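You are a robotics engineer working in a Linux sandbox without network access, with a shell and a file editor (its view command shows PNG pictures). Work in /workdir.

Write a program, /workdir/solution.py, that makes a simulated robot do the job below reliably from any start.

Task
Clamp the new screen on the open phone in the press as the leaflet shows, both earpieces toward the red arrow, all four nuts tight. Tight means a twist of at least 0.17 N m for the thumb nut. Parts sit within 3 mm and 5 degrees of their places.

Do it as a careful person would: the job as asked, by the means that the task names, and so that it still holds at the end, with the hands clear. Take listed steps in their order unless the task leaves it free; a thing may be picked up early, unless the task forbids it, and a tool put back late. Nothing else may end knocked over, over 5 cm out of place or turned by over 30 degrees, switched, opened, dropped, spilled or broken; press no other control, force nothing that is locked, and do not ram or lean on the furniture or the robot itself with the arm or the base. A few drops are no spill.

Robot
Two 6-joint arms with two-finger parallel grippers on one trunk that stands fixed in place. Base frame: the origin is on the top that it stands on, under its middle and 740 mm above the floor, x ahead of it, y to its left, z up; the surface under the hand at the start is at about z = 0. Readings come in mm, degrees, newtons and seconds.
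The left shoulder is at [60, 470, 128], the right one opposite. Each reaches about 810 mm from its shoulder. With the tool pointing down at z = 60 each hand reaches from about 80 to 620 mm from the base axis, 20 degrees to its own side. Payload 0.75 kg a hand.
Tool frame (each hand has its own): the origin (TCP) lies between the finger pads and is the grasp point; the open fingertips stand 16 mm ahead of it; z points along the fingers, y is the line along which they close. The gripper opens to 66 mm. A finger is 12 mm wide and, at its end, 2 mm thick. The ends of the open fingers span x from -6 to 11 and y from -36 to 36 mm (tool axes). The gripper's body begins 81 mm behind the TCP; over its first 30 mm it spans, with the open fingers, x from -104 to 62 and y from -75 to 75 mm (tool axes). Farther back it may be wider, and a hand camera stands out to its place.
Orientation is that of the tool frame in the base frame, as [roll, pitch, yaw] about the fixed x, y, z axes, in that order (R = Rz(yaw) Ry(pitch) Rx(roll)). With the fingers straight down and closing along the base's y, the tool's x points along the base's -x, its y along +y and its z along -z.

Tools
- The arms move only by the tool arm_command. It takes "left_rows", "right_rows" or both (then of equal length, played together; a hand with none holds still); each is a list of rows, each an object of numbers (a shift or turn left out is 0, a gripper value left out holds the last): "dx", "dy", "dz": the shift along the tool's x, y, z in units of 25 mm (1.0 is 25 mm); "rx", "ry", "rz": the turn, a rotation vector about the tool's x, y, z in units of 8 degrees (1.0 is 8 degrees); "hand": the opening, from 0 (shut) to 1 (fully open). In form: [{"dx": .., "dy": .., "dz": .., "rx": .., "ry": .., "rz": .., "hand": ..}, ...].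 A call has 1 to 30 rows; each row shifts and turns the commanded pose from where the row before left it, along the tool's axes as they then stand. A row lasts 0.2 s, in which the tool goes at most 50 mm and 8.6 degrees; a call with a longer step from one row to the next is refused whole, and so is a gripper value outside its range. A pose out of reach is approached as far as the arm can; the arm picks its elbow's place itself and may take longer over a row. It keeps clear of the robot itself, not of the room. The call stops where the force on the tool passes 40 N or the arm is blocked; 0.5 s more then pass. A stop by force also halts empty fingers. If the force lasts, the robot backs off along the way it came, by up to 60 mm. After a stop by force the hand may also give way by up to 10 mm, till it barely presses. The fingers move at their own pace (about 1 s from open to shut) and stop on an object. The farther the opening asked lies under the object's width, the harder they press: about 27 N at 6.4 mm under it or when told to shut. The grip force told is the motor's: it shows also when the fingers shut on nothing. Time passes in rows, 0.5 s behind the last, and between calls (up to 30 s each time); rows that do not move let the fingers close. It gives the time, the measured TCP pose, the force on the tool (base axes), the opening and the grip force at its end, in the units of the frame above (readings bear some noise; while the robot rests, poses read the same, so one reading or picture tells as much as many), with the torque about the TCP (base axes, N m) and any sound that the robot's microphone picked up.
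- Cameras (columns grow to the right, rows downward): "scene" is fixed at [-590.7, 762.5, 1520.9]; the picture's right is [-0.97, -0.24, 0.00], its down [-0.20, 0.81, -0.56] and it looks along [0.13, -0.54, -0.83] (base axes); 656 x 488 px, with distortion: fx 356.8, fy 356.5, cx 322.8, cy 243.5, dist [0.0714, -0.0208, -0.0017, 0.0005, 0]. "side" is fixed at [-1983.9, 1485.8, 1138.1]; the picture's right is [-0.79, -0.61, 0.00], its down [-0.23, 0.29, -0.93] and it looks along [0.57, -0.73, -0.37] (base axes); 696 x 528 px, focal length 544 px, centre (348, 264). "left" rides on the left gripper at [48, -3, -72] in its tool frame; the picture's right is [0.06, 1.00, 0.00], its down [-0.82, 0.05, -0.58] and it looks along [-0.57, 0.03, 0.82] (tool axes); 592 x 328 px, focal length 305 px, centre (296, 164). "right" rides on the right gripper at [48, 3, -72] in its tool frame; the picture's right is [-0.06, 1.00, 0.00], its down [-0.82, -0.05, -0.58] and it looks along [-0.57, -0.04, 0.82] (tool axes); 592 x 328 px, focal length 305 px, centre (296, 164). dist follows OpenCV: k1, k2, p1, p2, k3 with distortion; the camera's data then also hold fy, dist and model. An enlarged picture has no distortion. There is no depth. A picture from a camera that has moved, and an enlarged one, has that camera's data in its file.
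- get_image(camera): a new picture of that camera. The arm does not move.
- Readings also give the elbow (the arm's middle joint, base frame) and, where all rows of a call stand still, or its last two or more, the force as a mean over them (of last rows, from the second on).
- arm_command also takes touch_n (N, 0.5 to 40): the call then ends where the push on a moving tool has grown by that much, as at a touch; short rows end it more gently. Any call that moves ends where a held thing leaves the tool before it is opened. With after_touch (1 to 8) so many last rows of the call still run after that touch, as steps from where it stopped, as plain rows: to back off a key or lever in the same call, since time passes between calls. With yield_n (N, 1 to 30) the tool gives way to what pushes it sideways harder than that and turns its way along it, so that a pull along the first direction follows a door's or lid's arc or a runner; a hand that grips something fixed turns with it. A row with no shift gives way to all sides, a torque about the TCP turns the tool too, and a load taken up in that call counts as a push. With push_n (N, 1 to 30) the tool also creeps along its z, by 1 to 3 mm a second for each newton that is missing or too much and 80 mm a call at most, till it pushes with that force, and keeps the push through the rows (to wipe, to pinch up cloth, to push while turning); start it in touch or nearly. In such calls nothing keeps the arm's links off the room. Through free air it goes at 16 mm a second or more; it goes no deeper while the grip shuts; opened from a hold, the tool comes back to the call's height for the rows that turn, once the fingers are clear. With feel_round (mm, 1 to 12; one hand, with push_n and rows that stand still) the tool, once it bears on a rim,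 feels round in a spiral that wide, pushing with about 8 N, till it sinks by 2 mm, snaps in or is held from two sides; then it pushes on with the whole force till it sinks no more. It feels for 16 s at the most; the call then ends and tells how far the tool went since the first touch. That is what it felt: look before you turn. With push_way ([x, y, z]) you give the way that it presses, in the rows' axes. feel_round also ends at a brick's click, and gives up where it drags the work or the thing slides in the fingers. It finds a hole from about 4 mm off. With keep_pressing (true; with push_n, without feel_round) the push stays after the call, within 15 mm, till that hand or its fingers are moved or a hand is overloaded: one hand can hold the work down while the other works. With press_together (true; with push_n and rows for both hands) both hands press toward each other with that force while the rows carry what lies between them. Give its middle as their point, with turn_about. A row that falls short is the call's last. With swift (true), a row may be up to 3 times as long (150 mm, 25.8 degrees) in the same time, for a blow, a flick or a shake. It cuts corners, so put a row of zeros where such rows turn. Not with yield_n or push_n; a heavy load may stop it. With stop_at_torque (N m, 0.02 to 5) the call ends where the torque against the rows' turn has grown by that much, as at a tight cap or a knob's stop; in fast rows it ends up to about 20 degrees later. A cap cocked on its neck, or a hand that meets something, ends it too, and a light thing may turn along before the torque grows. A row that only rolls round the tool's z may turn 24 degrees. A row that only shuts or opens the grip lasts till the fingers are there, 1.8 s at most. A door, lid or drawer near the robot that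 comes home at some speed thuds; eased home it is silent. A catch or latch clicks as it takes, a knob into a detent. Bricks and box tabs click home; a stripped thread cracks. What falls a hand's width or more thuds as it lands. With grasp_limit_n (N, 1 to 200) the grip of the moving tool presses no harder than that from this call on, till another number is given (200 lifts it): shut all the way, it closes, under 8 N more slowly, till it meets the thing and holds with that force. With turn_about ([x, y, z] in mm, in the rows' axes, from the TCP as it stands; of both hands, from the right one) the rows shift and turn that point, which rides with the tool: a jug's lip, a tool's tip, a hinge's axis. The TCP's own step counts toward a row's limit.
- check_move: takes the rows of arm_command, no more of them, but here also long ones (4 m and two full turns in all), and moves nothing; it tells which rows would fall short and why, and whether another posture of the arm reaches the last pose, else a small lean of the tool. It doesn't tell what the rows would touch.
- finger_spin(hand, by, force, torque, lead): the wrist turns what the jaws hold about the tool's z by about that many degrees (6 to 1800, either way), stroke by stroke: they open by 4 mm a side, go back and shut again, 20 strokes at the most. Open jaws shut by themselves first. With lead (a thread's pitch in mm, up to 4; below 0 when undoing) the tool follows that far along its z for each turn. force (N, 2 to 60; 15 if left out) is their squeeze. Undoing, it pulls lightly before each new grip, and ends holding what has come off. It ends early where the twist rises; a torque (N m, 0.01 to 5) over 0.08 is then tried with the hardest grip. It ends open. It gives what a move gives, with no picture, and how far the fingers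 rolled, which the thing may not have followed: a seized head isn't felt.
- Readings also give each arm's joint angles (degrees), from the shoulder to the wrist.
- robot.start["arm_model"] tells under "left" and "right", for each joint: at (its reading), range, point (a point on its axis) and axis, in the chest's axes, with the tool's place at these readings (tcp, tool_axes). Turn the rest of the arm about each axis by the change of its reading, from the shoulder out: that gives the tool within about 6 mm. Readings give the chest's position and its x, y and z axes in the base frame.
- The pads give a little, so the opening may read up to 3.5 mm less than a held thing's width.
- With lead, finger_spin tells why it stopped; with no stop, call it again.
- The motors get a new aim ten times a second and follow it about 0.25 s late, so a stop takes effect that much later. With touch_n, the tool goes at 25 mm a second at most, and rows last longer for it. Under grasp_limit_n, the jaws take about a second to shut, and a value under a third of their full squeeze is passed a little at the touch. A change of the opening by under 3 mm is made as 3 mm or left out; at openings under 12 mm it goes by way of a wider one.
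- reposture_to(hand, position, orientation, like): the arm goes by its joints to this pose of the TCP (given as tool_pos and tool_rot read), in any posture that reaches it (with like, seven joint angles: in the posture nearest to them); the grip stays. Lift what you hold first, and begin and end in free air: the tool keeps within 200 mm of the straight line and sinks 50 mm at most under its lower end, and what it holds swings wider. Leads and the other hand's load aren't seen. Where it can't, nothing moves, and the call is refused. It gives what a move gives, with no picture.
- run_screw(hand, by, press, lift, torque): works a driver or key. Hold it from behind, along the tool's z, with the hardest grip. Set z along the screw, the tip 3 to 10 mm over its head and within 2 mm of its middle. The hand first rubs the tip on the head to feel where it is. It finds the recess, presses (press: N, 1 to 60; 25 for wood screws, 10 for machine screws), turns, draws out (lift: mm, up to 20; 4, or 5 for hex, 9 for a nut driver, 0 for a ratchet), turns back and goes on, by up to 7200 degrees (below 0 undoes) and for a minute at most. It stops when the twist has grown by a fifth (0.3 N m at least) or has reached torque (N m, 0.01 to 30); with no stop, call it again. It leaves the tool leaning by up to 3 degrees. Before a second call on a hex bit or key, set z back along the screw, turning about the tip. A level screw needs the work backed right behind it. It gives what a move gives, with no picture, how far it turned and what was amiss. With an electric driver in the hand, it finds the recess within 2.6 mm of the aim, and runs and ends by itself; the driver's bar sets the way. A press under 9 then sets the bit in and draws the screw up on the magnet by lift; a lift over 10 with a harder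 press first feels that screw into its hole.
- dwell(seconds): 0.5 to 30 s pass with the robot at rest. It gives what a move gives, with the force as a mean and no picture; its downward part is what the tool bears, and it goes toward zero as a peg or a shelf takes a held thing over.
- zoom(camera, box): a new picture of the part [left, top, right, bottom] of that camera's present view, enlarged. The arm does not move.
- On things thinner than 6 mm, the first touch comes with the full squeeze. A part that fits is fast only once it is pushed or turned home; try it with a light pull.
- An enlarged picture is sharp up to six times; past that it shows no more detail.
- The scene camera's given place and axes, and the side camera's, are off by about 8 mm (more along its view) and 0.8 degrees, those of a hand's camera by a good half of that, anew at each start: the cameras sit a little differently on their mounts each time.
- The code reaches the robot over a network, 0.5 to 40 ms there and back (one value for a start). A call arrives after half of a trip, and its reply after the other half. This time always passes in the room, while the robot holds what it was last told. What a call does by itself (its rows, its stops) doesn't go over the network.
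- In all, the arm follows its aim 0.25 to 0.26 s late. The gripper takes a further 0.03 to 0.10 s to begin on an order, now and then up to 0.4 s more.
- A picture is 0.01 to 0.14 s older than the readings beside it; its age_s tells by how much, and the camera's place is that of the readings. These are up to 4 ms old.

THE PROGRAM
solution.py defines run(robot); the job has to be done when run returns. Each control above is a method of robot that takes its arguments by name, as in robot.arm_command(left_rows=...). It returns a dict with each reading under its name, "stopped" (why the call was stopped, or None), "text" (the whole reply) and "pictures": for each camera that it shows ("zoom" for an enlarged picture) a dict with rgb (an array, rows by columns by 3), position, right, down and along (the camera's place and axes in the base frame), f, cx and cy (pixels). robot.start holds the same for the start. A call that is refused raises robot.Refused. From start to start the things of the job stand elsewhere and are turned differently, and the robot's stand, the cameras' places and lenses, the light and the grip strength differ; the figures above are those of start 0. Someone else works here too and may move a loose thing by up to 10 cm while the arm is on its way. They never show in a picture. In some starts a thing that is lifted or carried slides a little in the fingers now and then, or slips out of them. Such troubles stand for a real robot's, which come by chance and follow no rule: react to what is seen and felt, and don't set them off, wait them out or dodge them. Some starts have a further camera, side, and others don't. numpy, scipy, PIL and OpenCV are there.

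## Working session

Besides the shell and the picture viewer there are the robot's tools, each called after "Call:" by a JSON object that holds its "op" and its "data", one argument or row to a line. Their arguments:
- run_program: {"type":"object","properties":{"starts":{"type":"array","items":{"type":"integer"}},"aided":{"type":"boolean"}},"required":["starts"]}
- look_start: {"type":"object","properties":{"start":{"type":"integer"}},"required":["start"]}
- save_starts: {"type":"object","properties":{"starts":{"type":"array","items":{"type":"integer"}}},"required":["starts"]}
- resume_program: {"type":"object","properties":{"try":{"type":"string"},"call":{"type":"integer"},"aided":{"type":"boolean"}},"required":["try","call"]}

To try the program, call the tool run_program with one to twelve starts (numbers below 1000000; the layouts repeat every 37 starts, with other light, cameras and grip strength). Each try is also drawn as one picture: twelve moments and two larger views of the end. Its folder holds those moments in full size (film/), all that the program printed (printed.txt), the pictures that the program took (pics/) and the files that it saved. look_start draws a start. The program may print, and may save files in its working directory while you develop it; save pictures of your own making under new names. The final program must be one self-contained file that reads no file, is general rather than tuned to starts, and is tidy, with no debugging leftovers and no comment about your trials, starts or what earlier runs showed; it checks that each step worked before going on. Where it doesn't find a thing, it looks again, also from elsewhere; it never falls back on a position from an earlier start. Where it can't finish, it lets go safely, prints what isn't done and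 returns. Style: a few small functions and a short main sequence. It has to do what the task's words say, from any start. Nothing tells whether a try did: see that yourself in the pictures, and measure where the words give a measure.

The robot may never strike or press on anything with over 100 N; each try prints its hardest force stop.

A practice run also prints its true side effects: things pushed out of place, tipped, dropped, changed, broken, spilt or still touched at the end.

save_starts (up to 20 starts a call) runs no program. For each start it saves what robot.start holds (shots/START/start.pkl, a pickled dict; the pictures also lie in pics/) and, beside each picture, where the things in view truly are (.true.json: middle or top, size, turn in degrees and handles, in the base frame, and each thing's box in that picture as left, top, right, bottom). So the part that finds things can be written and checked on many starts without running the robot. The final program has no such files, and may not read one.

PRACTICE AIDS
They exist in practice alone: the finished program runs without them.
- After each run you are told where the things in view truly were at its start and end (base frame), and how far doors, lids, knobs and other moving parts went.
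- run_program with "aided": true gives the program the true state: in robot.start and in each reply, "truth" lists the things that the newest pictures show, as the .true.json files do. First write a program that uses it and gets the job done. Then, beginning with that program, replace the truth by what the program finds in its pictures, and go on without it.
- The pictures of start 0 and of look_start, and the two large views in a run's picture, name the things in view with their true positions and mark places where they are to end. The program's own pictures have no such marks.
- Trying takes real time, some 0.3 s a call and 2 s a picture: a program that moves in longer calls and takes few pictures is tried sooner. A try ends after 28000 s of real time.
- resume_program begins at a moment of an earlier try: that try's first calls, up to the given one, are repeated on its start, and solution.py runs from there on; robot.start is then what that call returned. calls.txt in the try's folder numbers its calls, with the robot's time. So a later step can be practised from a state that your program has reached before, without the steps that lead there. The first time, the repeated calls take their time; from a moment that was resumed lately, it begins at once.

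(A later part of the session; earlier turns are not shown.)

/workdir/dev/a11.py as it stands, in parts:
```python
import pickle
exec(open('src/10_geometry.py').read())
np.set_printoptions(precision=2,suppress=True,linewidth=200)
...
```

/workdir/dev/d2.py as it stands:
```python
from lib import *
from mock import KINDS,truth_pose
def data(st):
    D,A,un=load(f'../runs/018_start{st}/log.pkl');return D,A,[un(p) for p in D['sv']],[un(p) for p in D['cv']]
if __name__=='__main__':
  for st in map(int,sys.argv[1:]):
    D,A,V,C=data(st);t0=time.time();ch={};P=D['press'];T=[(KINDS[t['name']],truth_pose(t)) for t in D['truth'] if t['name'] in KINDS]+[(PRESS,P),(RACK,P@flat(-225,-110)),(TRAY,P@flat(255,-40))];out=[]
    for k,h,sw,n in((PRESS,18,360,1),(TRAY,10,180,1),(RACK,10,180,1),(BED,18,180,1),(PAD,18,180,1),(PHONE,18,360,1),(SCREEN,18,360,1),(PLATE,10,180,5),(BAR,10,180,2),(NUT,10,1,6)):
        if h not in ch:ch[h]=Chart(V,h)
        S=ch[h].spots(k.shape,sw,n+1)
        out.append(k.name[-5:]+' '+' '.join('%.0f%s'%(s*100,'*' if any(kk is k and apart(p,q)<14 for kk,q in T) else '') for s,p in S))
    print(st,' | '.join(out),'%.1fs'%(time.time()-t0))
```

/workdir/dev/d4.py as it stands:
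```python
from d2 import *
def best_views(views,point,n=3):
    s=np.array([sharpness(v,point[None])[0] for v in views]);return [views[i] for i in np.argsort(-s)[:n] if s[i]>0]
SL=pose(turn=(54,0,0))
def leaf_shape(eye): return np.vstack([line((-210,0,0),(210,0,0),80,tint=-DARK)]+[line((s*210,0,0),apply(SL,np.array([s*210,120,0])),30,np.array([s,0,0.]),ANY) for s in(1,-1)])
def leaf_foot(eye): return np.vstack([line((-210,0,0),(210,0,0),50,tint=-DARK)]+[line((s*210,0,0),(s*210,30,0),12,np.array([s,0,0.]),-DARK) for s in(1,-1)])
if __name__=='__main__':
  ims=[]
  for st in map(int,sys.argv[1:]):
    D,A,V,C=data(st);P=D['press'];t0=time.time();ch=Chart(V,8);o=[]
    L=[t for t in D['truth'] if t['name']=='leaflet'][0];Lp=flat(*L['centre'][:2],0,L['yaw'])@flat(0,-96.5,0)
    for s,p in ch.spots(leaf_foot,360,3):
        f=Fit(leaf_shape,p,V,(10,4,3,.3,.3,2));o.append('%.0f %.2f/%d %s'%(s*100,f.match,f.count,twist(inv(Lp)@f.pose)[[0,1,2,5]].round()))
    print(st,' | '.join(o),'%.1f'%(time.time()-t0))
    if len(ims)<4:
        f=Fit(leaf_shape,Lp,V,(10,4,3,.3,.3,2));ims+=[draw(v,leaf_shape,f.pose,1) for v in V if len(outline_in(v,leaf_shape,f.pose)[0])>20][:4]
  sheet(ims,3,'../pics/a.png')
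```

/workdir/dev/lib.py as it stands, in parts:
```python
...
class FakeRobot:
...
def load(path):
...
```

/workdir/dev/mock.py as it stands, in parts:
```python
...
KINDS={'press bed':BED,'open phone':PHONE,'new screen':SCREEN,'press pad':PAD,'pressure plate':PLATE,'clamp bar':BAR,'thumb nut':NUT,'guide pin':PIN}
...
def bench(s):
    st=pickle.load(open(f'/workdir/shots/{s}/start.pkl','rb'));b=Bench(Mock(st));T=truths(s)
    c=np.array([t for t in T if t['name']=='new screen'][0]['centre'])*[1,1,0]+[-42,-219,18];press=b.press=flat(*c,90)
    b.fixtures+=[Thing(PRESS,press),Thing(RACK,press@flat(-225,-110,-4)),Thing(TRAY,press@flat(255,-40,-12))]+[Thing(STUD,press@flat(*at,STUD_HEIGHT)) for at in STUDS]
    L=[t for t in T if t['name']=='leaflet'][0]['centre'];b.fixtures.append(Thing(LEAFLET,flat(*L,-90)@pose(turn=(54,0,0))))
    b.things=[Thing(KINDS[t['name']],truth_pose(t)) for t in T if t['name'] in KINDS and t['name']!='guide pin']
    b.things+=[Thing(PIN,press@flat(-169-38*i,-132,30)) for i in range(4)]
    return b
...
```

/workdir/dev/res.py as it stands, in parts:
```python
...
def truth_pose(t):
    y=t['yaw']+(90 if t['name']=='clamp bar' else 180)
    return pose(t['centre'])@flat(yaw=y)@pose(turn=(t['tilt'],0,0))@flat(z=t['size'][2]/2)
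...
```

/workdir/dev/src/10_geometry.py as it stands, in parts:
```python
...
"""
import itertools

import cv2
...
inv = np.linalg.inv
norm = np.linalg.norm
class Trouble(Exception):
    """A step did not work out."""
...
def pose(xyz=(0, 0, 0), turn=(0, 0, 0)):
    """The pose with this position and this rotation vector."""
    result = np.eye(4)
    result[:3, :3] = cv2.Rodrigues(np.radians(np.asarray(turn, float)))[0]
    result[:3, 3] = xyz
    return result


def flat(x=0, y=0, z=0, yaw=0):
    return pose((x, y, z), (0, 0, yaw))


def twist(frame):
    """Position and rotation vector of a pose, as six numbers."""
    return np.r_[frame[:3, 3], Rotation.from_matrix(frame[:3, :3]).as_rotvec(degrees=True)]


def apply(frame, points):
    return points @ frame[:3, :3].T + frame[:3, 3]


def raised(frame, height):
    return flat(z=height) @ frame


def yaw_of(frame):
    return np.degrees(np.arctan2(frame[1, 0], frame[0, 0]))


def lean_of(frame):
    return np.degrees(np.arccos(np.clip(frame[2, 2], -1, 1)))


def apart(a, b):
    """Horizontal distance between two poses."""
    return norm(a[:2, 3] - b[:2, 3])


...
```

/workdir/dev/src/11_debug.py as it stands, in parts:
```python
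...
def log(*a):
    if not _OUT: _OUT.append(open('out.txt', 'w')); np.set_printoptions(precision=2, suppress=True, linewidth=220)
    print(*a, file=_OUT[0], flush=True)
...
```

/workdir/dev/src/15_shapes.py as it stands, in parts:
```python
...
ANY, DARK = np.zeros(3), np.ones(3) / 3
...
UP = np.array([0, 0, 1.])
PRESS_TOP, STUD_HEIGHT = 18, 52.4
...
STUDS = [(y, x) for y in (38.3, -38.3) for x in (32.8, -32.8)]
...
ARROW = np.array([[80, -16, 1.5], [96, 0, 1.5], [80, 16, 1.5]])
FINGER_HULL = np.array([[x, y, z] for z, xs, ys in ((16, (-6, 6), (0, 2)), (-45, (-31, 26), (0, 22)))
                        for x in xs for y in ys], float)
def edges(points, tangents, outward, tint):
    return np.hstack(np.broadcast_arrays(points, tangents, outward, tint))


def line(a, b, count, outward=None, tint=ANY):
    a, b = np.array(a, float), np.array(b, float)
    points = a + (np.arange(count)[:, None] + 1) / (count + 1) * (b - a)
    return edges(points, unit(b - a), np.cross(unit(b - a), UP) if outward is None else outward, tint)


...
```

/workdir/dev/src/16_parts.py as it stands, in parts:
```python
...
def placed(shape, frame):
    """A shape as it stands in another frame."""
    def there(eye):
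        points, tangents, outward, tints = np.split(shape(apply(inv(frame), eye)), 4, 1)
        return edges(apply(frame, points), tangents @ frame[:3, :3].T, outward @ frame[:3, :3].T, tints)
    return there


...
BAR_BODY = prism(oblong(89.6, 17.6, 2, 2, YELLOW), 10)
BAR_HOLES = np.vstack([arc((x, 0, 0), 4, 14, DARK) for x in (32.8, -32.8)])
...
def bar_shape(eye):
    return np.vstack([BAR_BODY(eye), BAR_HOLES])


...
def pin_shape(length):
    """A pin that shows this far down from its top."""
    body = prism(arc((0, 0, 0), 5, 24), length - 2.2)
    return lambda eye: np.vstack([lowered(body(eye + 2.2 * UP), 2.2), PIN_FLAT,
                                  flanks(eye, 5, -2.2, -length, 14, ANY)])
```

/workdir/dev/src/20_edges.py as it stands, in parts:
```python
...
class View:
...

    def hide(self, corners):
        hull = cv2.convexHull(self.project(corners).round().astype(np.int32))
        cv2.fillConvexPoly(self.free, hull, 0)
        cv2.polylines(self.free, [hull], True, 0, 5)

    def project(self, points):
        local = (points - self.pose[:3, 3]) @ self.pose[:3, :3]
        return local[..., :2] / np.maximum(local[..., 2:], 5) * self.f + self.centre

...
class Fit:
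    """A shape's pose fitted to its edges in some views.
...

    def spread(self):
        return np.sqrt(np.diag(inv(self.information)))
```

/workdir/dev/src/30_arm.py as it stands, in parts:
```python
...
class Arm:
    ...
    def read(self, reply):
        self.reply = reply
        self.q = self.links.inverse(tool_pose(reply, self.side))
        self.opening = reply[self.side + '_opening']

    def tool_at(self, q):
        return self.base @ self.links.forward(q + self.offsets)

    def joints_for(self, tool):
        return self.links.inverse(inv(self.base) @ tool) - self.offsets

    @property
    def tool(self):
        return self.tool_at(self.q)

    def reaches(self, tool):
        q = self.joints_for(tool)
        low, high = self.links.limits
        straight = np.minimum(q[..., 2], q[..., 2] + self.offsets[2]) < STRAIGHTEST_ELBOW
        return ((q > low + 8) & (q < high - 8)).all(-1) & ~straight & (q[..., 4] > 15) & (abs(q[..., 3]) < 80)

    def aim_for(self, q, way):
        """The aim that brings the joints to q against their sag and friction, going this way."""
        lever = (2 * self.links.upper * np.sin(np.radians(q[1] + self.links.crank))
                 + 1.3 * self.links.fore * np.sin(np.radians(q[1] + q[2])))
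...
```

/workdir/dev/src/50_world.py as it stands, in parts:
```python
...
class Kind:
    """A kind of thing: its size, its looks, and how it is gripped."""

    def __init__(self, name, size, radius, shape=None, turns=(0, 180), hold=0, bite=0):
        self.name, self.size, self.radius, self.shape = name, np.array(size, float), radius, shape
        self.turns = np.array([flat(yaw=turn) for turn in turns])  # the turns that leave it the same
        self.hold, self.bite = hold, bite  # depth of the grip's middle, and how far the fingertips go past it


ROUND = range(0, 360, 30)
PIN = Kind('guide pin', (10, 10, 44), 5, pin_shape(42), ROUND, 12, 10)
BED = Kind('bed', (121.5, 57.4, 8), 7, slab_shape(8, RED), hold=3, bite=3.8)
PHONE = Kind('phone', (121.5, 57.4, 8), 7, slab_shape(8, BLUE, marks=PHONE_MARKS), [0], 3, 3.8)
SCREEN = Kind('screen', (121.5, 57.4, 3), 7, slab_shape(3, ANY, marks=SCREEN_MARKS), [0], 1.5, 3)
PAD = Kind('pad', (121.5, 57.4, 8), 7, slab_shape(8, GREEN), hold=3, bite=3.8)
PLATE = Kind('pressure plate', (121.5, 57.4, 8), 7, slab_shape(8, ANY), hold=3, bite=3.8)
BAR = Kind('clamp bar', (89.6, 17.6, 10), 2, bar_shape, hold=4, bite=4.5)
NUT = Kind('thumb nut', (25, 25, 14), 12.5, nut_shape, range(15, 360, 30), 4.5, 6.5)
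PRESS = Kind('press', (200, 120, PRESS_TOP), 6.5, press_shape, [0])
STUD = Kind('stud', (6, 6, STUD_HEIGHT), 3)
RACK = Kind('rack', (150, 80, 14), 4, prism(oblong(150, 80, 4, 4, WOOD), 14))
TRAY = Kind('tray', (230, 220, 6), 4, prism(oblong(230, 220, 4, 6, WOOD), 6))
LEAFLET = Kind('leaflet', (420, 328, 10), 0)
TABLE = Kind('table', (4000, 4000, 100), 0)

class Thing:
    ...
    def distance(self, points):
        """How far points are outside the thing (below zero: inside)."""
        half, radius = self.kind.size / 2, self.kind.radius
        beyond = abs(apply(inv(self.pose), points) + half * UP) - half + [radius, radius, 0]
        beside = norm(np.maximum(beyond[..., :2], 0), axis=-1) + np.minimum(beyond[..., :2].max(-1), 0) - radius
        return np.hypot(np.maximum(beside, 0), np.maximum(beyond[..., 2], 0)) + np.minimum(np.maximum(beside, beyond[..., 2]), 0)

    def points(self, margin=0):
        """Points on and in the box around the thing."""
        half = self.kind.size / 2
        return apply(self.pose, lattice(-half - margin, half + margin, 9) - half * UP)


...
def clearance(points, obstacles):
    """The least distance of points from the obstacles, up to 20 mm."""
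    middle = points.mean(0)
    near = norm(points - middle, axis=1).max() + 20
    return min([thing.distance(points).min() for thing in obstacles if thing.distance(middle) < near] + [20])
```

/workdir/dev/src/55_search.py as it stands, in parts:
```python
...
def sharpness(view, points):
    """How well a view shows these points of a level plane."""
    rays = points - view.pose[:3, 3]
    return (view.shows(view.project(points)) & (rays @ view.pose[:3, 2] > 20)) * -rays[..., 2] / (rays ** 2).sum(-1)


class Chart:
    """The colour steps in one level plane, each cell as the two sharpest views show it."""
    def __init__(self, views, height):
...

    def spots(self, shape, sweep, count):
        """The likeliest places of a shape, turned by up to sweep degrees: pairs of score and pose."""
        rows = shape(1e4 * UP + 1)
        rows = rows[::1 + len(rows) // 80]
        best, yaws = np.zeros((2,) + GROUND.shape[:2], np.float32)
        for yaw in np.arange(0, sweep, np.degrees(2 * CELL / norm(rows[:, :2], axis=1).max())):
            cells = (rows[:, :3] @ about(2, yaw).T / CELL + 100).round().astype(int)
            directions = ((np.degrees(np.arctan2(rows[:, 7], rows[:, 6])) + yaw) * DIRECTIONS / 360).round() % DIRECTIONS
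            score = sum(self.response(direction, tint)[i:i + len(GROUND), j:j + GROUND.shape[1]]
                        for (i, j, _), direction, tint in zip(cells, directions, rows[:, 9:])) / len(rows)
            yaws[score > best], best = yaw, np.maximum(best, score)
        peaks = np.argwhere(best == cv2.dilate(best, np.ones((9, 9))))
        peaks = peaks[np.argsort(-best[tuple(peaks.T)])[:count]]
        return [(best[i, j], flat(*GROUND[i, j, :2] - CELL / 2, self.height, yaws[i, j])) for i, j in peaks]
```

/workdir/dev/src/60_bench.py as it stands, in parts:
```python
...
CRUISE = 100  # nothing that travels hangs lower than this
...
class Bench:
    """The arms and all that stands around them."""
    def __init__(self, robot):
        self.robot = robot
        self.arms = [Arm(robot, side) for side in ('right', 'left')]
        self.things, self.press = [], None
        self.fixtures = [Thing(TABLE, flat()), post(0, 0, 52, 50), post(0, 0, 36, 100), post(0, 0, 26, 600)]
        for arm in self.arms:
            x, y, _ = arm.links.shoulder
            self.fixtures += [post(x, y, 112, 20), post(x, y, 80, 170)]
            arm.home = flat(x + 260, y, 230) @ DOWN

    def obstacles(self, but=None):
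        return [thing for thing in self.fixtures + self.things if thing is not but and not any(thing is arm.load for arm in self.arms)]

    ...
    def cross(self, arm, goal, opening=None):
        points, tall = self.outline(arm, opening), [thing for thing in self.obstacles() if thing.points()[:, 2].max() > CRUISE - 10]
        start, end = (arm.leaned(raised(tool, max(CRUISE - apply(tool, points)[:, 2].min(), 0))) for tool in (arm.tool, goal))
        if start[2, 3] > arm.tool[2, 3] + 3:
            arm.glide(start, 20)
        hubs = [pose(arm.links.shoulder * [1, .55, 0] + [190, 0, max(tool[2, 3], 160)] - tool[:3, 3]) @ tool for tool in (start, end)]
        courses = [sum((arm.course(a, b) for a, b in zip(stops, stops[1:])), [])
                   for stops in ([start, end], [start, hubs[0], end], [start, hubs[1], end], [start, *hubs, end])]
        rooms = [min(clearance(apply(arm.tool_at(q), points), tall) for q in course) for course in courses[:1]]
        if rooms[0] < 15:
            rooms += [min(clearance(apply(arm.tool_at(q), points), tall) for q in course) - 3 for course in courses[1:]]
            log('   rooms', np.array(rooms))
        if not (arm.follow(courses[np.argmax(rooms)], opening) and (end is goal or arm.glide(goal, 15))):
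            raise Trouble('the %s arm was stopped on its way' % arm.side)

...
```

View /workdir/pics/a.png

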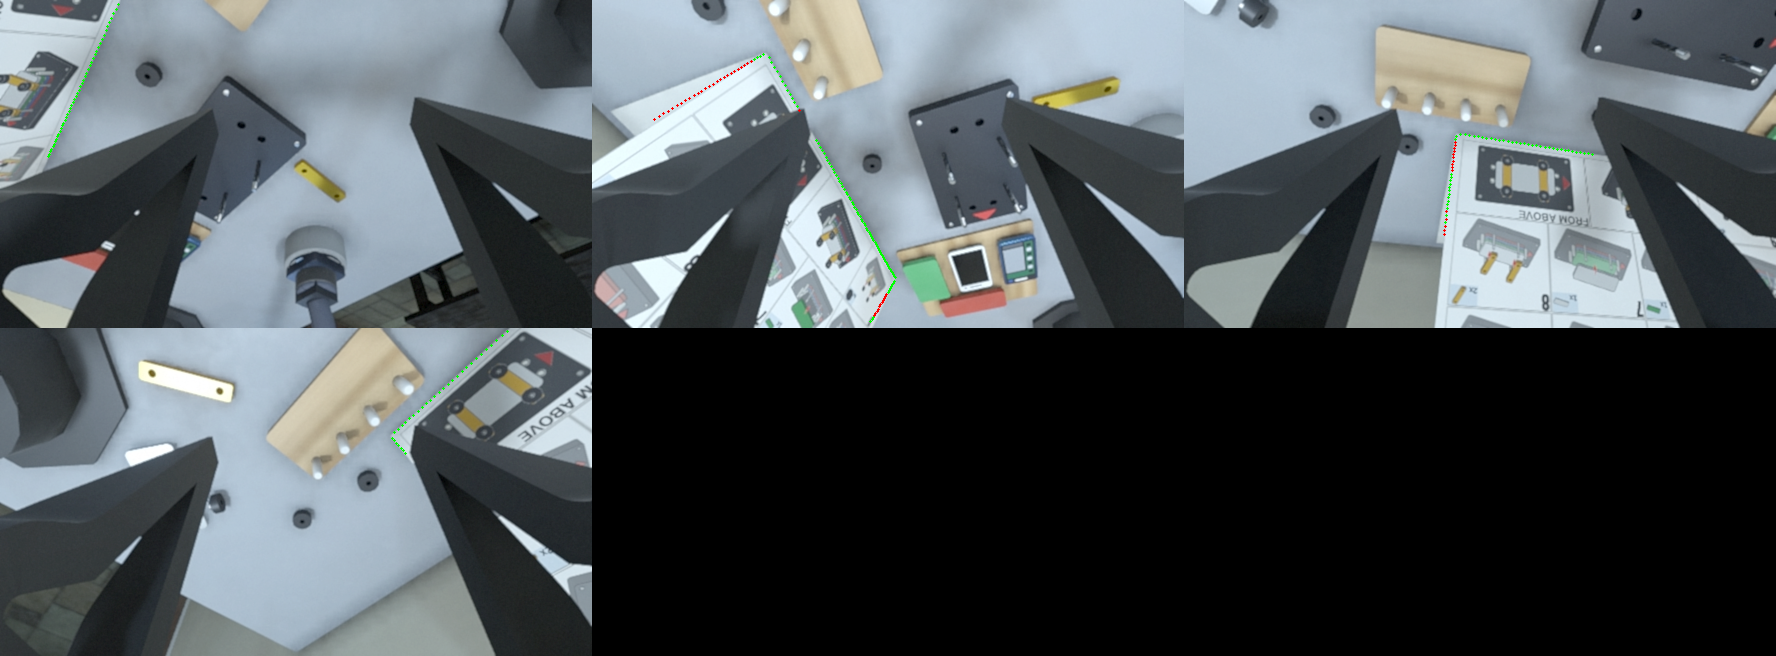

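```bash
cd /workdir/dev; cat > d5.py <<'E'
from d4 import *
if __name__=='__main__':
  ims=[]
  for st in map(int,sys.argv[1:]):
    D,A,V,C=data(st);P=D['press'];t0=time.time();ch=Chart(V,10);o=[]
    for k,g in((TRAY,P@flat(255,-40,-12)),(RACK,P@flat(-225,-110,-4))):
        f=Fit(k.shape,g,V,(4,4,4,.1,.1,2));o.append('%.2f/%d %s'%(f.match,f.count,twist(inv(P)@f.pose)[[0,1,2,5]].round(1)))
    R=f.pose
    for i in range(4):
      for y in(-22,22):
        g=R@flat(57-38*i,y,34);bv=best_views(V,g[:3,3],4);f=Fit(pin_shape(32),g,bv,(2,2,2,1,1,1));o.append('%.2f/%d'%(f.match,f.count)+(' %s'%twist(inv(R)@f.pose)[:3].round() if y<0 else ''))
    print(st,' | '.join(o),'%.1f'%(time.time()-t0))
E
python d5.py 0 1 2 3 5 7 9 10 11 13 15 17
```

```text
0 0.71/404 [255.3 -39.8 -12.8  -0. ] | 0.78/373 [-225.4 -109.8   -4.9    0. ] | 0.75/203 [ 57. -20.  33.] | 0.08/21 | 0.69/187 [ 19. -20.  34.] | 0.07/18 | 0.78/193 [-19. -20.  33.] | 0.05/11 | 0.83/169 [-57. -20.  34.] | 0.08/17 1.1
1 0.68/262 [256.5 -40.1 -13.2  -0.1] | 0.84/320 [-224.8 -110.4   -4.8    0.1] | 0.74/100 [ 57. -20.  34.] | 0.10/25 | 0.74/151 [ 19. -20.  34.] | 0.11/15 | 0.70/142 [-19. -20.  34.] | 0.21/34 | 0.65/81 [-57. -20.  33.] | 0.11/28 0.8
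2 0.63/307 [254.8 -38.9 -11.9   0. ] | 0.82/241 [-225.1 -110.3   -4.     0. ] | 0.76/52 [ 57. -21.  33.] | 0.11/15 | 0.75/102 [ 19. -20.  33.] | 0.12/17 | 0.72/98 [-19. -20.  33.] | 0.10/13 | 0.81/103 [-57. -21.  33.] | 0.14/36 0.7
3 0.64/274 [255.1 -39.6 -10.9  -0.2] | 0.76/273 [-224.8 -111.1   -3.9    0. ] | 0.88/120 [ 56. -19.  34.] | 0.13/27 | 0.75/152 [ 19. -19.  34.] | 0.14/29 | 0.78/106 [-20. -19.  34.] | 0.18/36 | 0.80/109 [-57. -19.  34.] | 0.13/18 0.8
5 0.59/317 [255.9 -38.4 -12.8   0.2] | 0.74/360 [-224.7 -110.5   -5.     0.1] | 0.74/202 [ 57. -20.  35.] | 0.10/24 | 0.71/192 [ 19. -20.  34.] | 0.14/37 | 0.83/208 [-19. -20.  32.] | 0.15/41 | 0.82/168 [-57. -20.  34.] | 0.08/17 1.0
7 0.68/266 [255.8 -39.8 -12.6  -0.2] | 0.82/273 [-224.6 -111.1   -4.5    0. ] | 0.80/109 [ 56. -19.  34.] | 0.13/24 | 0.69/47 [ 19. -21.  33.] | 0.39/80 | 0.77/157 [-20. -19.  34.] | 0.20/41 | 0.79/107 [-58. -19.  34.] | 0.09/12 0.7
9 0.66/334 [255.2 -39.6 -12.3   0. ] | 0.78/363 [-224.9 -110.5   -4.     0.2] | 0.85/232 [ 57. -20.  34.] | 0.12/32 | 0.79/193 [ 19. -20.  35.] | 0.06/16 | 0.83/169 [-19. -20.  34.] | 0.04/9 | 0.82/167 [-57. -20.  34.] | 0.02/4 1.0
10 0.58/325 [254.9 -39.6 -12.8  -0. ] | 0.73/323 [-225.  -110.7   -4.2    0.1] | 0.75/203 [ 57. -20.  34.] | 0.12/34 | 0.77/158 [ 19. -19.  35.] | 0.12/34 | 0.86/210 [-19. -20.  33.] | 0.07/19 | 0.82/167 [-57. -20.  33.] | 0.16/33 1.0
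11 0.65/338 [254.9 -40.6 -12.    0. ] | 0.71/326 [-224.9 -110.4   -4.8    0.1] | 0.82/223 [ 57. -20.  33.] | 0.12/33 | 0.83/170 [ 19. -21.  32.] | 0.05/14 | 0.83/221 [-19. -20.  33.] | 0.04/11 | 0.84/171 [-57. -20.  34.] | 0.08/17 1.0
13 0.63/277 [254.9 -39.6 -12.7  -0.1] | 0.83/304 [-225.2 -110.7   -4.5   -0. ] | 0.76/52 [ 57. -21.  33.] | 0.25/34 | 0.76/155 [ 19. -19.  35.] | 0.12/24 | 0.75/154 [-19. -19.  35.] | 0.20/40 | 0.84/57 [-57. -21.  33.] | 0.12/32 0.8
15 0.41/220 [257.8 -38.9  -7.    0.3] | 0.89/394 [-224.2 -110.7   -4.6    0.2] | 0.69/187 [ 57. -19.  34.] | 0.10/27 | 0.61/163 [ 19. -21.  31.] | 0.00/0 | 0.73/149 [-19. -20.  33.] | 0.00/0 | 0.83/214 [-57. -20.  33.] | 0.10/20 0.9
17 0.60/259 [255.5 -39.9 -12.4  -0.2] | 0.69/304 [-224.4 -110.1   -4.1    0.1] | 0.79/137 [ 56. -20.  34.] | 0.18/36 | 0.81/165 [ 18. -20.  34.] | 0.15/31 | 0.77/210 [-20. -20.  34.] | 0.12/32 | 0.77/173 [-58. -19.  35.] | 0.11/30 0.9
```

```bash
cd /workdir/dev; python - <<'E'
import re
def sub(f,a,b):
    s=open('src/'+f).read();assert a in s,(f,a);open('src/'+f,'w').write(s.replace(a,b))
sub('10_geometry.py','import itertools\n','import functools\nimport itertools\n')
sub('15_shapes.py','((16, (-6, 6), (0, 2)), (-45, (-31, 26), (0, 22)))','((17, (-7, 9), (-.5, 3)), (-45, (-36, 28), (-1, 22)))')
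sub('16_parts.py','''    return np.vstack([BAR_BODY(eye), BAR_HOLES])''','''    return np.vstack([BAR_BODY(eye), BAR_HOLES]) if eye[2] > .3 * norm(eye) else BAR_BODY(eye)''')
open('src/16_parts.py','a').write('''

def leaflet_foot(eye):
    return np.vstack([line((-210, 0, 0), (210, 0, 0), 50, tint=-DARK),
                      line((210, 0, 0), (210, 30, 0), 12, tint=-DARK), line((-210, 30, 0), (-210, 0, 0), 12, tint=-DARK)])
''')
sub('20_edges.py','''    def hide(self, corners):
        hull = cv2.convexHull(self.project(corners).round().astype(np.int32))
        cv2.fillConvexPoly(self.free, hull, 0)
        cv2.polylines(self.free, [hull], True, 0, 5)
''','''    def hide(self, points):
        """Mask the convex body that these points span."""
        pixels = self.project(points[(points - self.pose[:3, 3]) @ self.pose[:3, 2] > 5])
        if len(pixels):
            hull = cv2.convexHull(pixels.round().astype(np.int32))
            cv2.fillConvexPoly(self.free, hull, 0)
            cv2.polylines(self.free, [hull], True, 0, 5)
''')
sub('50_world.py','''    def __init__(self, name, size, radius, shape=None, turns=(0, 180), hold=0, bite=0):
        self.name, self.size, self.radius, self.shape = name, np.array(size, float), radius, shape
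        self.turns = np.array([flat(yaw=turn) for turn in turns])  # the turns that leave it the same
        self.hold, self.bite = hold, bite  # depth of the grip's middle, and how far the fingertips go past it
''','''    def __init__(self, name, size, radius, shape=None, turns=(0, 180), hold=0, bite=0, count=1, rolls=(0,)):
        self.name, self.size, self.radius, self.shape, self.count = name, np.array(size, float), radius, shape, count
        self.turns = np.array([flat(yaw=turn) for turn in turns])  # the turns that leave it the same
        self.hold, self.bite = hold, bite  # depth of the grip's middle, and how far the fingertips go past it
        self.rolls = rolls  # how it may lie when loose

    def turned(self, roll=0, pitch=0, yaw=0):
        """A turn about the thing's middle."""
        depth = self.size[2] / 2
        return flat(z=-depth, yaw=yaw) @ pose(turn=(roll, pitch, 0)) @ flat(z=depth)
''')
sub('50_world.py',"ROUND, 12, 10)","ROUND, 12, 10, 4, (90,))")
sub('50_world.py',"hold=4, bite=4.5)","hold=4, bite=4.5, count=2, rolls=(0, 90))")
sub('50_world.py',"4.5, 6.5)\n","4.5, 6.5, 4, (0, 180, 90))\nPARTS = [PIN, BED, PHONE, SCREEN, PAD, BAR, NUT, PLATE]\n")
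sub('50_world.py',"LEAFLET = Kind('leaflet', (420, 328, 10), 0)","LEAFLET = Kind('leaflet', (420, 328, 10), 0)\nRACK_HOLES = [(x, y, 34) for y in (20, -20) for x in (57, 19, -19, -57)]")
sub('50_world.py','''    def points(self, margin=0):''','''    @property
    def middle(self):
        return apply(self.pose, -self.kind.size[2] / 2 * UP)

    def points(self, margin=0):''')
sub('55_search.py','''    def spots(self, shape, sweep, count):
        """The likeliest places of a shape, turned by up to sweep degrees: pairs of score and pose."""''','''    def spots(self, shape, sweep, count):
        """The likeliest places of a shape, turned by up to sweep degrees: pairs of score and pose."""''')
sub('60_bench.py','''    def obstacles(self, but=None):''','''    def loose(self, kind):
        return [thing for thing in self.things if thing.kind is kind and not thing.seated]

    def obstacles(self, but=None):''')
E
cat > src/65_stock.py <<'E'


# ---------------------------------------------------------------- taking stock

HEIGHTS = [(10, 22), (34, 46, 58, 70, 82)]  # of top faces: where parts lie, and where they may have fallen


def best_views(views, point, count=3):
    sharp = np.array([sharpness(view, point[None])[0] for view in views])
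    return [views[i] for i in np.argsort(-sharp)[:count] if sharp[i]]


def block(views, thing, others, within=60):
    """Tell the views what may hide a part of this thing."""
    near = [other for other in others if other.kind is not TABLE and other.distance(thing.points()).min() < within]
    for view in views:
        view.blockers = near


def overlaps(thing, others, depth):
    core = thing.points(-min(thing.kind.size.min() / 2, thing.kind.radius / 2 + .1))
    return any(other.distance(core).min() < -depth or other.kind.size[2] < 4 and other.distance(thing.middle) < 1
               for other in others)


def examine(bench, kind, guesses, views, doubt, enough=1):
    """The best fit of a kind's shape from these guesses, which are tried until one matches well enough."""
    best = None
    for guess in guesses:
        block(views, Thing(kind, guess), bench.obstacles(), 25)
        fit = Fit(kind.shape, guess, views, doubt)
        if best is None or fit.merit > best.merit:
            best = fit
        if best.merit > enough:
            break
    return best


def ways_to_lie(kind, frame):
    """The poses that a thing may have whose middle is that of a level thing with this pose."""
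    return [frame @ kind.turned(roll, yaw=yaw) for roll in kind.rolls
            for yaw in (range(0, 360, 45) if kind is NUT and roll % 180 else [0])]


def admit(bench, kind, candidates, views, doubt):
    """Add the best of some candidates, each a list of guesses, to the things that are known."""
    fits = [examine(bench, kind, guesses, seeing, doubt, .75) for guesses in candidates
            for seeing in [best_views(views, Thing(kind, guesses[0]).middle)] if seeing]
    for fit in sorted(fits, key=lambda fit: -fit.merit):
        thing = Thing(kind, fit.pose)
        doubted = any(ghost.kind is kind and apart(ghost.pose, fit.pose) < 10 for ghost in bench.ghosts)
        log('   candidate', kind.name, fit.pose[:3, 3].round(), round(lean_of(fit.pose)), round(fit.merit, 2), int(fit.count), overlaps(thing, bench.obstacles(), 2))
        if bench.missing(kind) and fit.merit > (.7 if doubted else .45) and not overlaps(thing, bench.obstacles(), 2):
            bench.things.append(thing)


def candidates(bench, kind, charts):
    """Guesses at the likeliest free places in some charts."""
    shape = placed(kind.shape, flat(z=kind.size[2] / 2 - kind.size.min() / 2) @ kind.turned(kind.rolls[0]))
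    sweep = 1 if kind is NUT else 180 if len(kind.turns) > 1 else 360
    spots = sorted((spot for chart in charts for spot in chart.spots(shape, sweep, 25)), key=lambda spot: -spot[0])
    found = []
    for score, frame in spots:
        guesses = ways_to_lie(kind, raised(frame, kind.size[2] / 2 - kind.size.min() / 2))
        if len(found) < bench.missing(kind) + 4 and not overlaps(Thing(kind, guesses[0]), bench.obstacles(), 3) \
                and all(norm(Thing(kind, guesses[0]).middle[:2] - Thing(kind, other[0]).middle[:2]) > 6 for other in found):
            found.append(guesses)
    return found


def take_stock(bench, views):
    """Find the loose parts: first where they were last known, then all over the bench."""
    known = [thing for thing in bench.things if not thing.seated]
    bench.things = [thing for thing in bench.things if thing.seated]
    for view, thing in itertools.product(views, bench.tall()):
        view.hide(thing.points())
    chart = functools.cache(lambda height: Chart(views, height))
    for kind in PARTS:
        admit(bench, kind, [[thing.pose] for thing in known if thing.kind is kind], views, (2, 2, 2, 2, 2, 4))
    for kind, heights in itertools.product(PARTS, HEIGHTS):
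        if bench.missing(kind):
            tilt = 3 if heights is HEIGHTS[0] else 10
            admit(bench, kind, candidates(bench, kind, map(chart, heights)), views, (4, 4, 6, tilt, tilt, 5))


def find_fixtures(bench, views):
    """Add the leaflet, the tray and the rack, and a guess for a pin in each place of the rack."""
    chart = Chart(views, 10)

    def find(name, shape, sweep):
        spots = [spot for _, spot in chart.spots(shape, sweep, 8) if clearance(spot[None, :3, 3], bench.fixtures[1:]) > 5]
        fit = max((Fit(shape, spot, views, (4, 4, 4, .1, .1, 2)) for spot in spots[:3]), key=lambda fit: fit.merit)
        log('  fixture', name, twist(inv(bench.press) @ fit.pose).round(), round(fit.merit, 2))
        if fit.merit < .35:
            raise Trouble('the %s is not to be seen' % name)
        return fit.pose

    leaflet = find('leaflet', leaflet_foot, 360) @ pose(turn=(54, 0, 0)) @ flat(y=LEAFLET.size[1] / 2)
    bench.fixtures.append(Thing(LEAFLET, leaflet))
    for kind in (TRAY, RACK):
        frame = find(kind.name, kind.shape, 180)
        bench.fixtures.append(Thing(kind, flat(*frame[:2, 3], kind.size[2], yaw_of(frame))))
    bench.things = [Thing(PIN, bench.fixtures[-1].pose @ flat(*at)) for at in RACK_HOLES]
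E
python - <<'E'
def sub(f,a,b):
    s=open('src/'+f).read();assert a in s,(f,a);open('src/'+f,'w').write(s.replace(a,b))
sub('20_edges.py','''    def spread(self):''','''    @property
    def merit(self):
        """The match, less where it rests on few edges."""
        return self.match * self.count / (self.count + 6)

    def spread(self):''')
sub('60_bench.py','''    def obstacles(self, but=None):''','''    def missing(self, kind):
        return kind.count - sum(thing.kind is kind for thing in self.things)

    def tall(self):
        return [thing for thing in self.obstacles() if thing.kind is not TABLE and thing.points()[:, 2].max() > CRUISE - 10]

    def obstacles(self, but=None):''')
sub('60_bench.py',"[thing for thing in self.obstacles() if thing.points()[:, 2].max() > CRUISE - 10]\n        start","self.tall()\n        start")
sub('60_bench.py',"self.things, self.press = [], None","self.things, self.ghosts, self.press = [], [], None  # ghosts: things that a close look did not bear out")
E
cat > d6.py <<'E'
from d2 import *
import lib
def mk(st):
    run='018' if os.path.exists(f'../runs/018_start{st}') else '016'
    D,A,un=load(f'../runs/{run}_start{st}/log.pkl');V=[un(p) for p in D['sv']];b=Bench(FakeRobot(D['start']));b.arms=[A['right'],A['left']];P=b.press=D['press']
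    b.fixtures+=[Thing(PRESS,P)]+[Thing(STUD,P@flat(*at,STUD_HEIGHT)) for at in STUDS]
    T=[(KINDS[t['name']],truth_pose(t)) for t in D.get('truth',D['start']['truth']) if t['name'] in KINDS];return b,V,T,D,un
if __name__=='__main__':
  for st in map(int,sys.argv[1:]):
    L=[];lib.log=lambda *a:L.append(a)
    b,V,T,D,un=mk(st);t0=time.time();find_fixtures(b,V);take_stock(b,V);o=[]
    print('==',st,'%.0fs'%(time.time()-t0),[(a[2][[0,1]].tolist(),float(a[3])) for a in L if 'fixture' in a[0]],'missing',[k.name for k in PARTS if b.missing(k)])
    for k in PARTS:
        r=''
        for a in L:
            if 'cand' in a[0] and a[1]==k.name and not a[6] and a[4]>.3:
                true=any(kk is k and norm(q[:2,3]-a[2][:2])<16 for kk,q in T);took=any(t.kind is k and norm(t.pose[:3,3]-a[2])<1 for t in b.things)
                r+=' %.0f%s%s'%(a[4]*100,'*'*true,'' if took else 'x')+('(z%.0f,l%d)'%(a[2][2],a[3]) if took and (a[3]>6 or k in(NUT,PLATE) and abs(a[2][2]-k.size[2])>3) else '')
        o.append(k.name[-4:]+r)
    print('  ',' |'.join(o))
E
(python d6.py 0 1 2 3 5 7 > /tmp/o1 &  python d6.py 9 10 11 13 15 17 > /tmp/o2; wait; cat /tmp/o1 /tmp/o2)
```

```text
== 0 33s [([-0.0, -172.0], 0.8), ([255.0, -40.0], 0.68), ([-225.0, -110.0], 0.77)] missing ['screen']
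    pin 50(z21,l89) 47(z13,l91) 44x 39(z21,l91) 36x 32x 52(z25,l86) 51(z39,l86) 48x 42x 37x |bed 86*(z23,l7) 69x |hone 77* 42x |reen 32x |pad 90*(z22,l7) | bar 92* 91* 73*x 48x | nut 96* 90* 88*(z11,l91) 87* |late 90*(z8,l8) 69x
== 1 21s [([12.0, -161.0], 0.74), ([256.0, -40.0], 0.65), ([-225.0, -111.0], 0.83)] missing []
    pin 63(z14,l91) 52(z24,l90) 46(z17,l92) 45(z8,l90) 44x 31x |bed 90* 33x 32x |hone 59 |reen 49 45x |pad 68* 61*x 32x | bar 85(z17,l90) 79* 60*x 60*x 44x | nut 90*(z24,l1) 89* 88* 84* 53*x 51x |late 74*(z10,l10)
== 2 26s [([-0.0, -167.0], 0.81), ([255.0, -39.0], 0.61), ([-225.0, -110.0], 0.79)] missing []
    pin 53(z22,l91) 51(z21,l89) 41x 38x 37x 35x 56(z25,l81) 54(z60,l91) 47x 43x 37x |bed 67* 53x |hone 79* 42x 40x |reen 89* 70x 70x |pad 90*(z22,l7) 80x | bar 81* 76*(z8,l100) 57x 40x | nut 97* 96*(z23,l1) 92* 91*(z22,l1) 82*x 40x |late 93*(z12,l9) 81x
== 3 33s [([21.0, -168.0], 0.77), ([255.0, -40.0], 0.64), ([-225.0, -111.0], 0.74)] missing []
    pin 56(z17,l90) 46(z19,l91) 46(z7,l90) 43x 41x 37x 63(z84,l95) 53x 49x 43x 38x |bed 92* |hone 35x 31x 52 |reen 69 56x |pad 90*(z23,l8) | bar 83* 78* 74*x | nut 95* 93*(z21,l0) 86* 84* 32x |late 82*(z9,l8)
== 5 30s [([-581.0, -154.0], 0.77), ([256.0, -38.0], 0.59), ([-225.0, -110.0], 0.73)] missing []
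    pin 54(z7,l94) 47(z20,l90) 46(z6,l93) 40x 39x 86(z79,l101) 83x 70x 63x 49x |bed 88* 55x 54x |hone 52 |reen 52 34x 34x |pad 92* | bar 81*(z9,l93) 62(z17,l79) | nut 93* 89* 71*(z9,l1) 63*(z23,l1) 52x 46*x 44*x |late 73*(z8,l9) 57x
== 7 23s [([-75.0, -151.0], 0.81), ([256.0, -40.0], 0.65), ([-225.0, -111.0], 0.82)] missing []
    pin 55(z24,l91) 50(z13,l91) 45x 40x 50(z42,l89) 46(z33,l80) 45x 44x 41x 37x |bed 81*(z23,l10) 52x |hone 77* 65x 34x |reen 97* 33x |pad 91* 88*x 55x | bar 94* 86* 61x 42x | nut 95* 95* 93* 87*(z27,l1) |late 61*
== 9 33s [([-25.0, -167.0], 0.82), ([255.0, -40.0], 0.65), ([-225.0, -111.0], 0.76)] missing ['phone']
    pin 61(z19,l89) 50(z20,l90) 47(z17,l90) 46(z14,l86) 43x 42x |bed 93* |hone 37x 33x |reen 55 46x |pad 86*(z23,l7) | bar 92* 57 | nut 96* 89* 89* 88*(z24,l0) 57x 44x |late 72
== 10 36s [([-0.0, -171.0], 0.86), ([255.0, -40.0], 0.57), ([-225.0, -111.0], 0.72)] missing ['guide pin']
    pin 58(z19,l91) 47(z18,l90) 43x 43x 42x 39x 49(z31,l95) 43x 36x 35x |bed 82* 42x |hone 39x 46(z21,l9) |reen 45 32x |pad 94* 48*x 45*x | bar 84* 84* 78*x 78* 64x 47x | nut 97* 96* 93*(z22,l1) 90* 49x 44x |late 89*(z7,l7) 86x 80x 74x
== 11 23s [([-0.0, -172.0], 0.8), ([255.0, -41.0], 0.64), ([-225.0, -110.0], 0.69)] missing []
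    pin 57(z20,l89) 45x 44x 42x 41x 32x 52(z25,l87) 51(z26,l87) 50(z58,l87) 47x 41x 37x |bed 77* 48x |hone 80* 61x 48x |reen 99* |pad 78*(z22,l7) | bar 81* 48(z26,l84) | nut 96* 93* 89* 88* 43x |late 86*(z9,l8)
== 13 22s [([-21.0, -160.0], 0.79), ([255.0, -40.0], 0.63), ([-225.0, -111.0], 0.8)] missing []
    pin 70(z15,l90) 65(z6,l91) 47(z18,l91) 46(z23,l91) 45x 44x 34x |bed 93* 65x 59x |hone 83* 57x 47x 47x 32x |reen 98* 64x 55x 39x |pad 83*(z20,l7) | bar 79* 76* 74*(z10,l10) | nut 94* 92* 90*(z23,l1) 80*(z10,l2) |late 92(z26,l1)
== 15 31s [([1.0, -172.0], 0.78), ([258.0, -39.0], 0.4), ([-224.0, -111.0], 0.87)] missing []
    pin 51(z3,l89) 48(z21,l89) 43x 43x 36x 34x 55(z52,l82) 54(z33,l93) 53x 49x 41x 35x |bed 67* 38x |hone 36x 34x 50*(z47,l9) 49*x 34x |reen 99* 43x |pad 97* | bar 91* 90* 77*x 77*x 68*x | nut 93* 92* 89* 88* 51x |late 75(z23,l5) 56x 31x
== 17 24s [([3.0, -172.0], 0.73), ([255.0, -40.0], 0.59), ([-224.0, -110.0], 0.68)] missing ['guide pin']
    pin 59(z23,l93) 57(z22,l94) 41x 39x 36x 53(z59,l96) 44x 42x 37x |bed 92 77*x 74*x 54x 53x |hone 73* 60x 59x 46x |reen 99* |pad 82*(z26,l9) | bar 72* 62 51x 51x 45x | nut 96* 93* 91* 81* 66x 50x 37x |late 96(z22,l7) 69*x
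```

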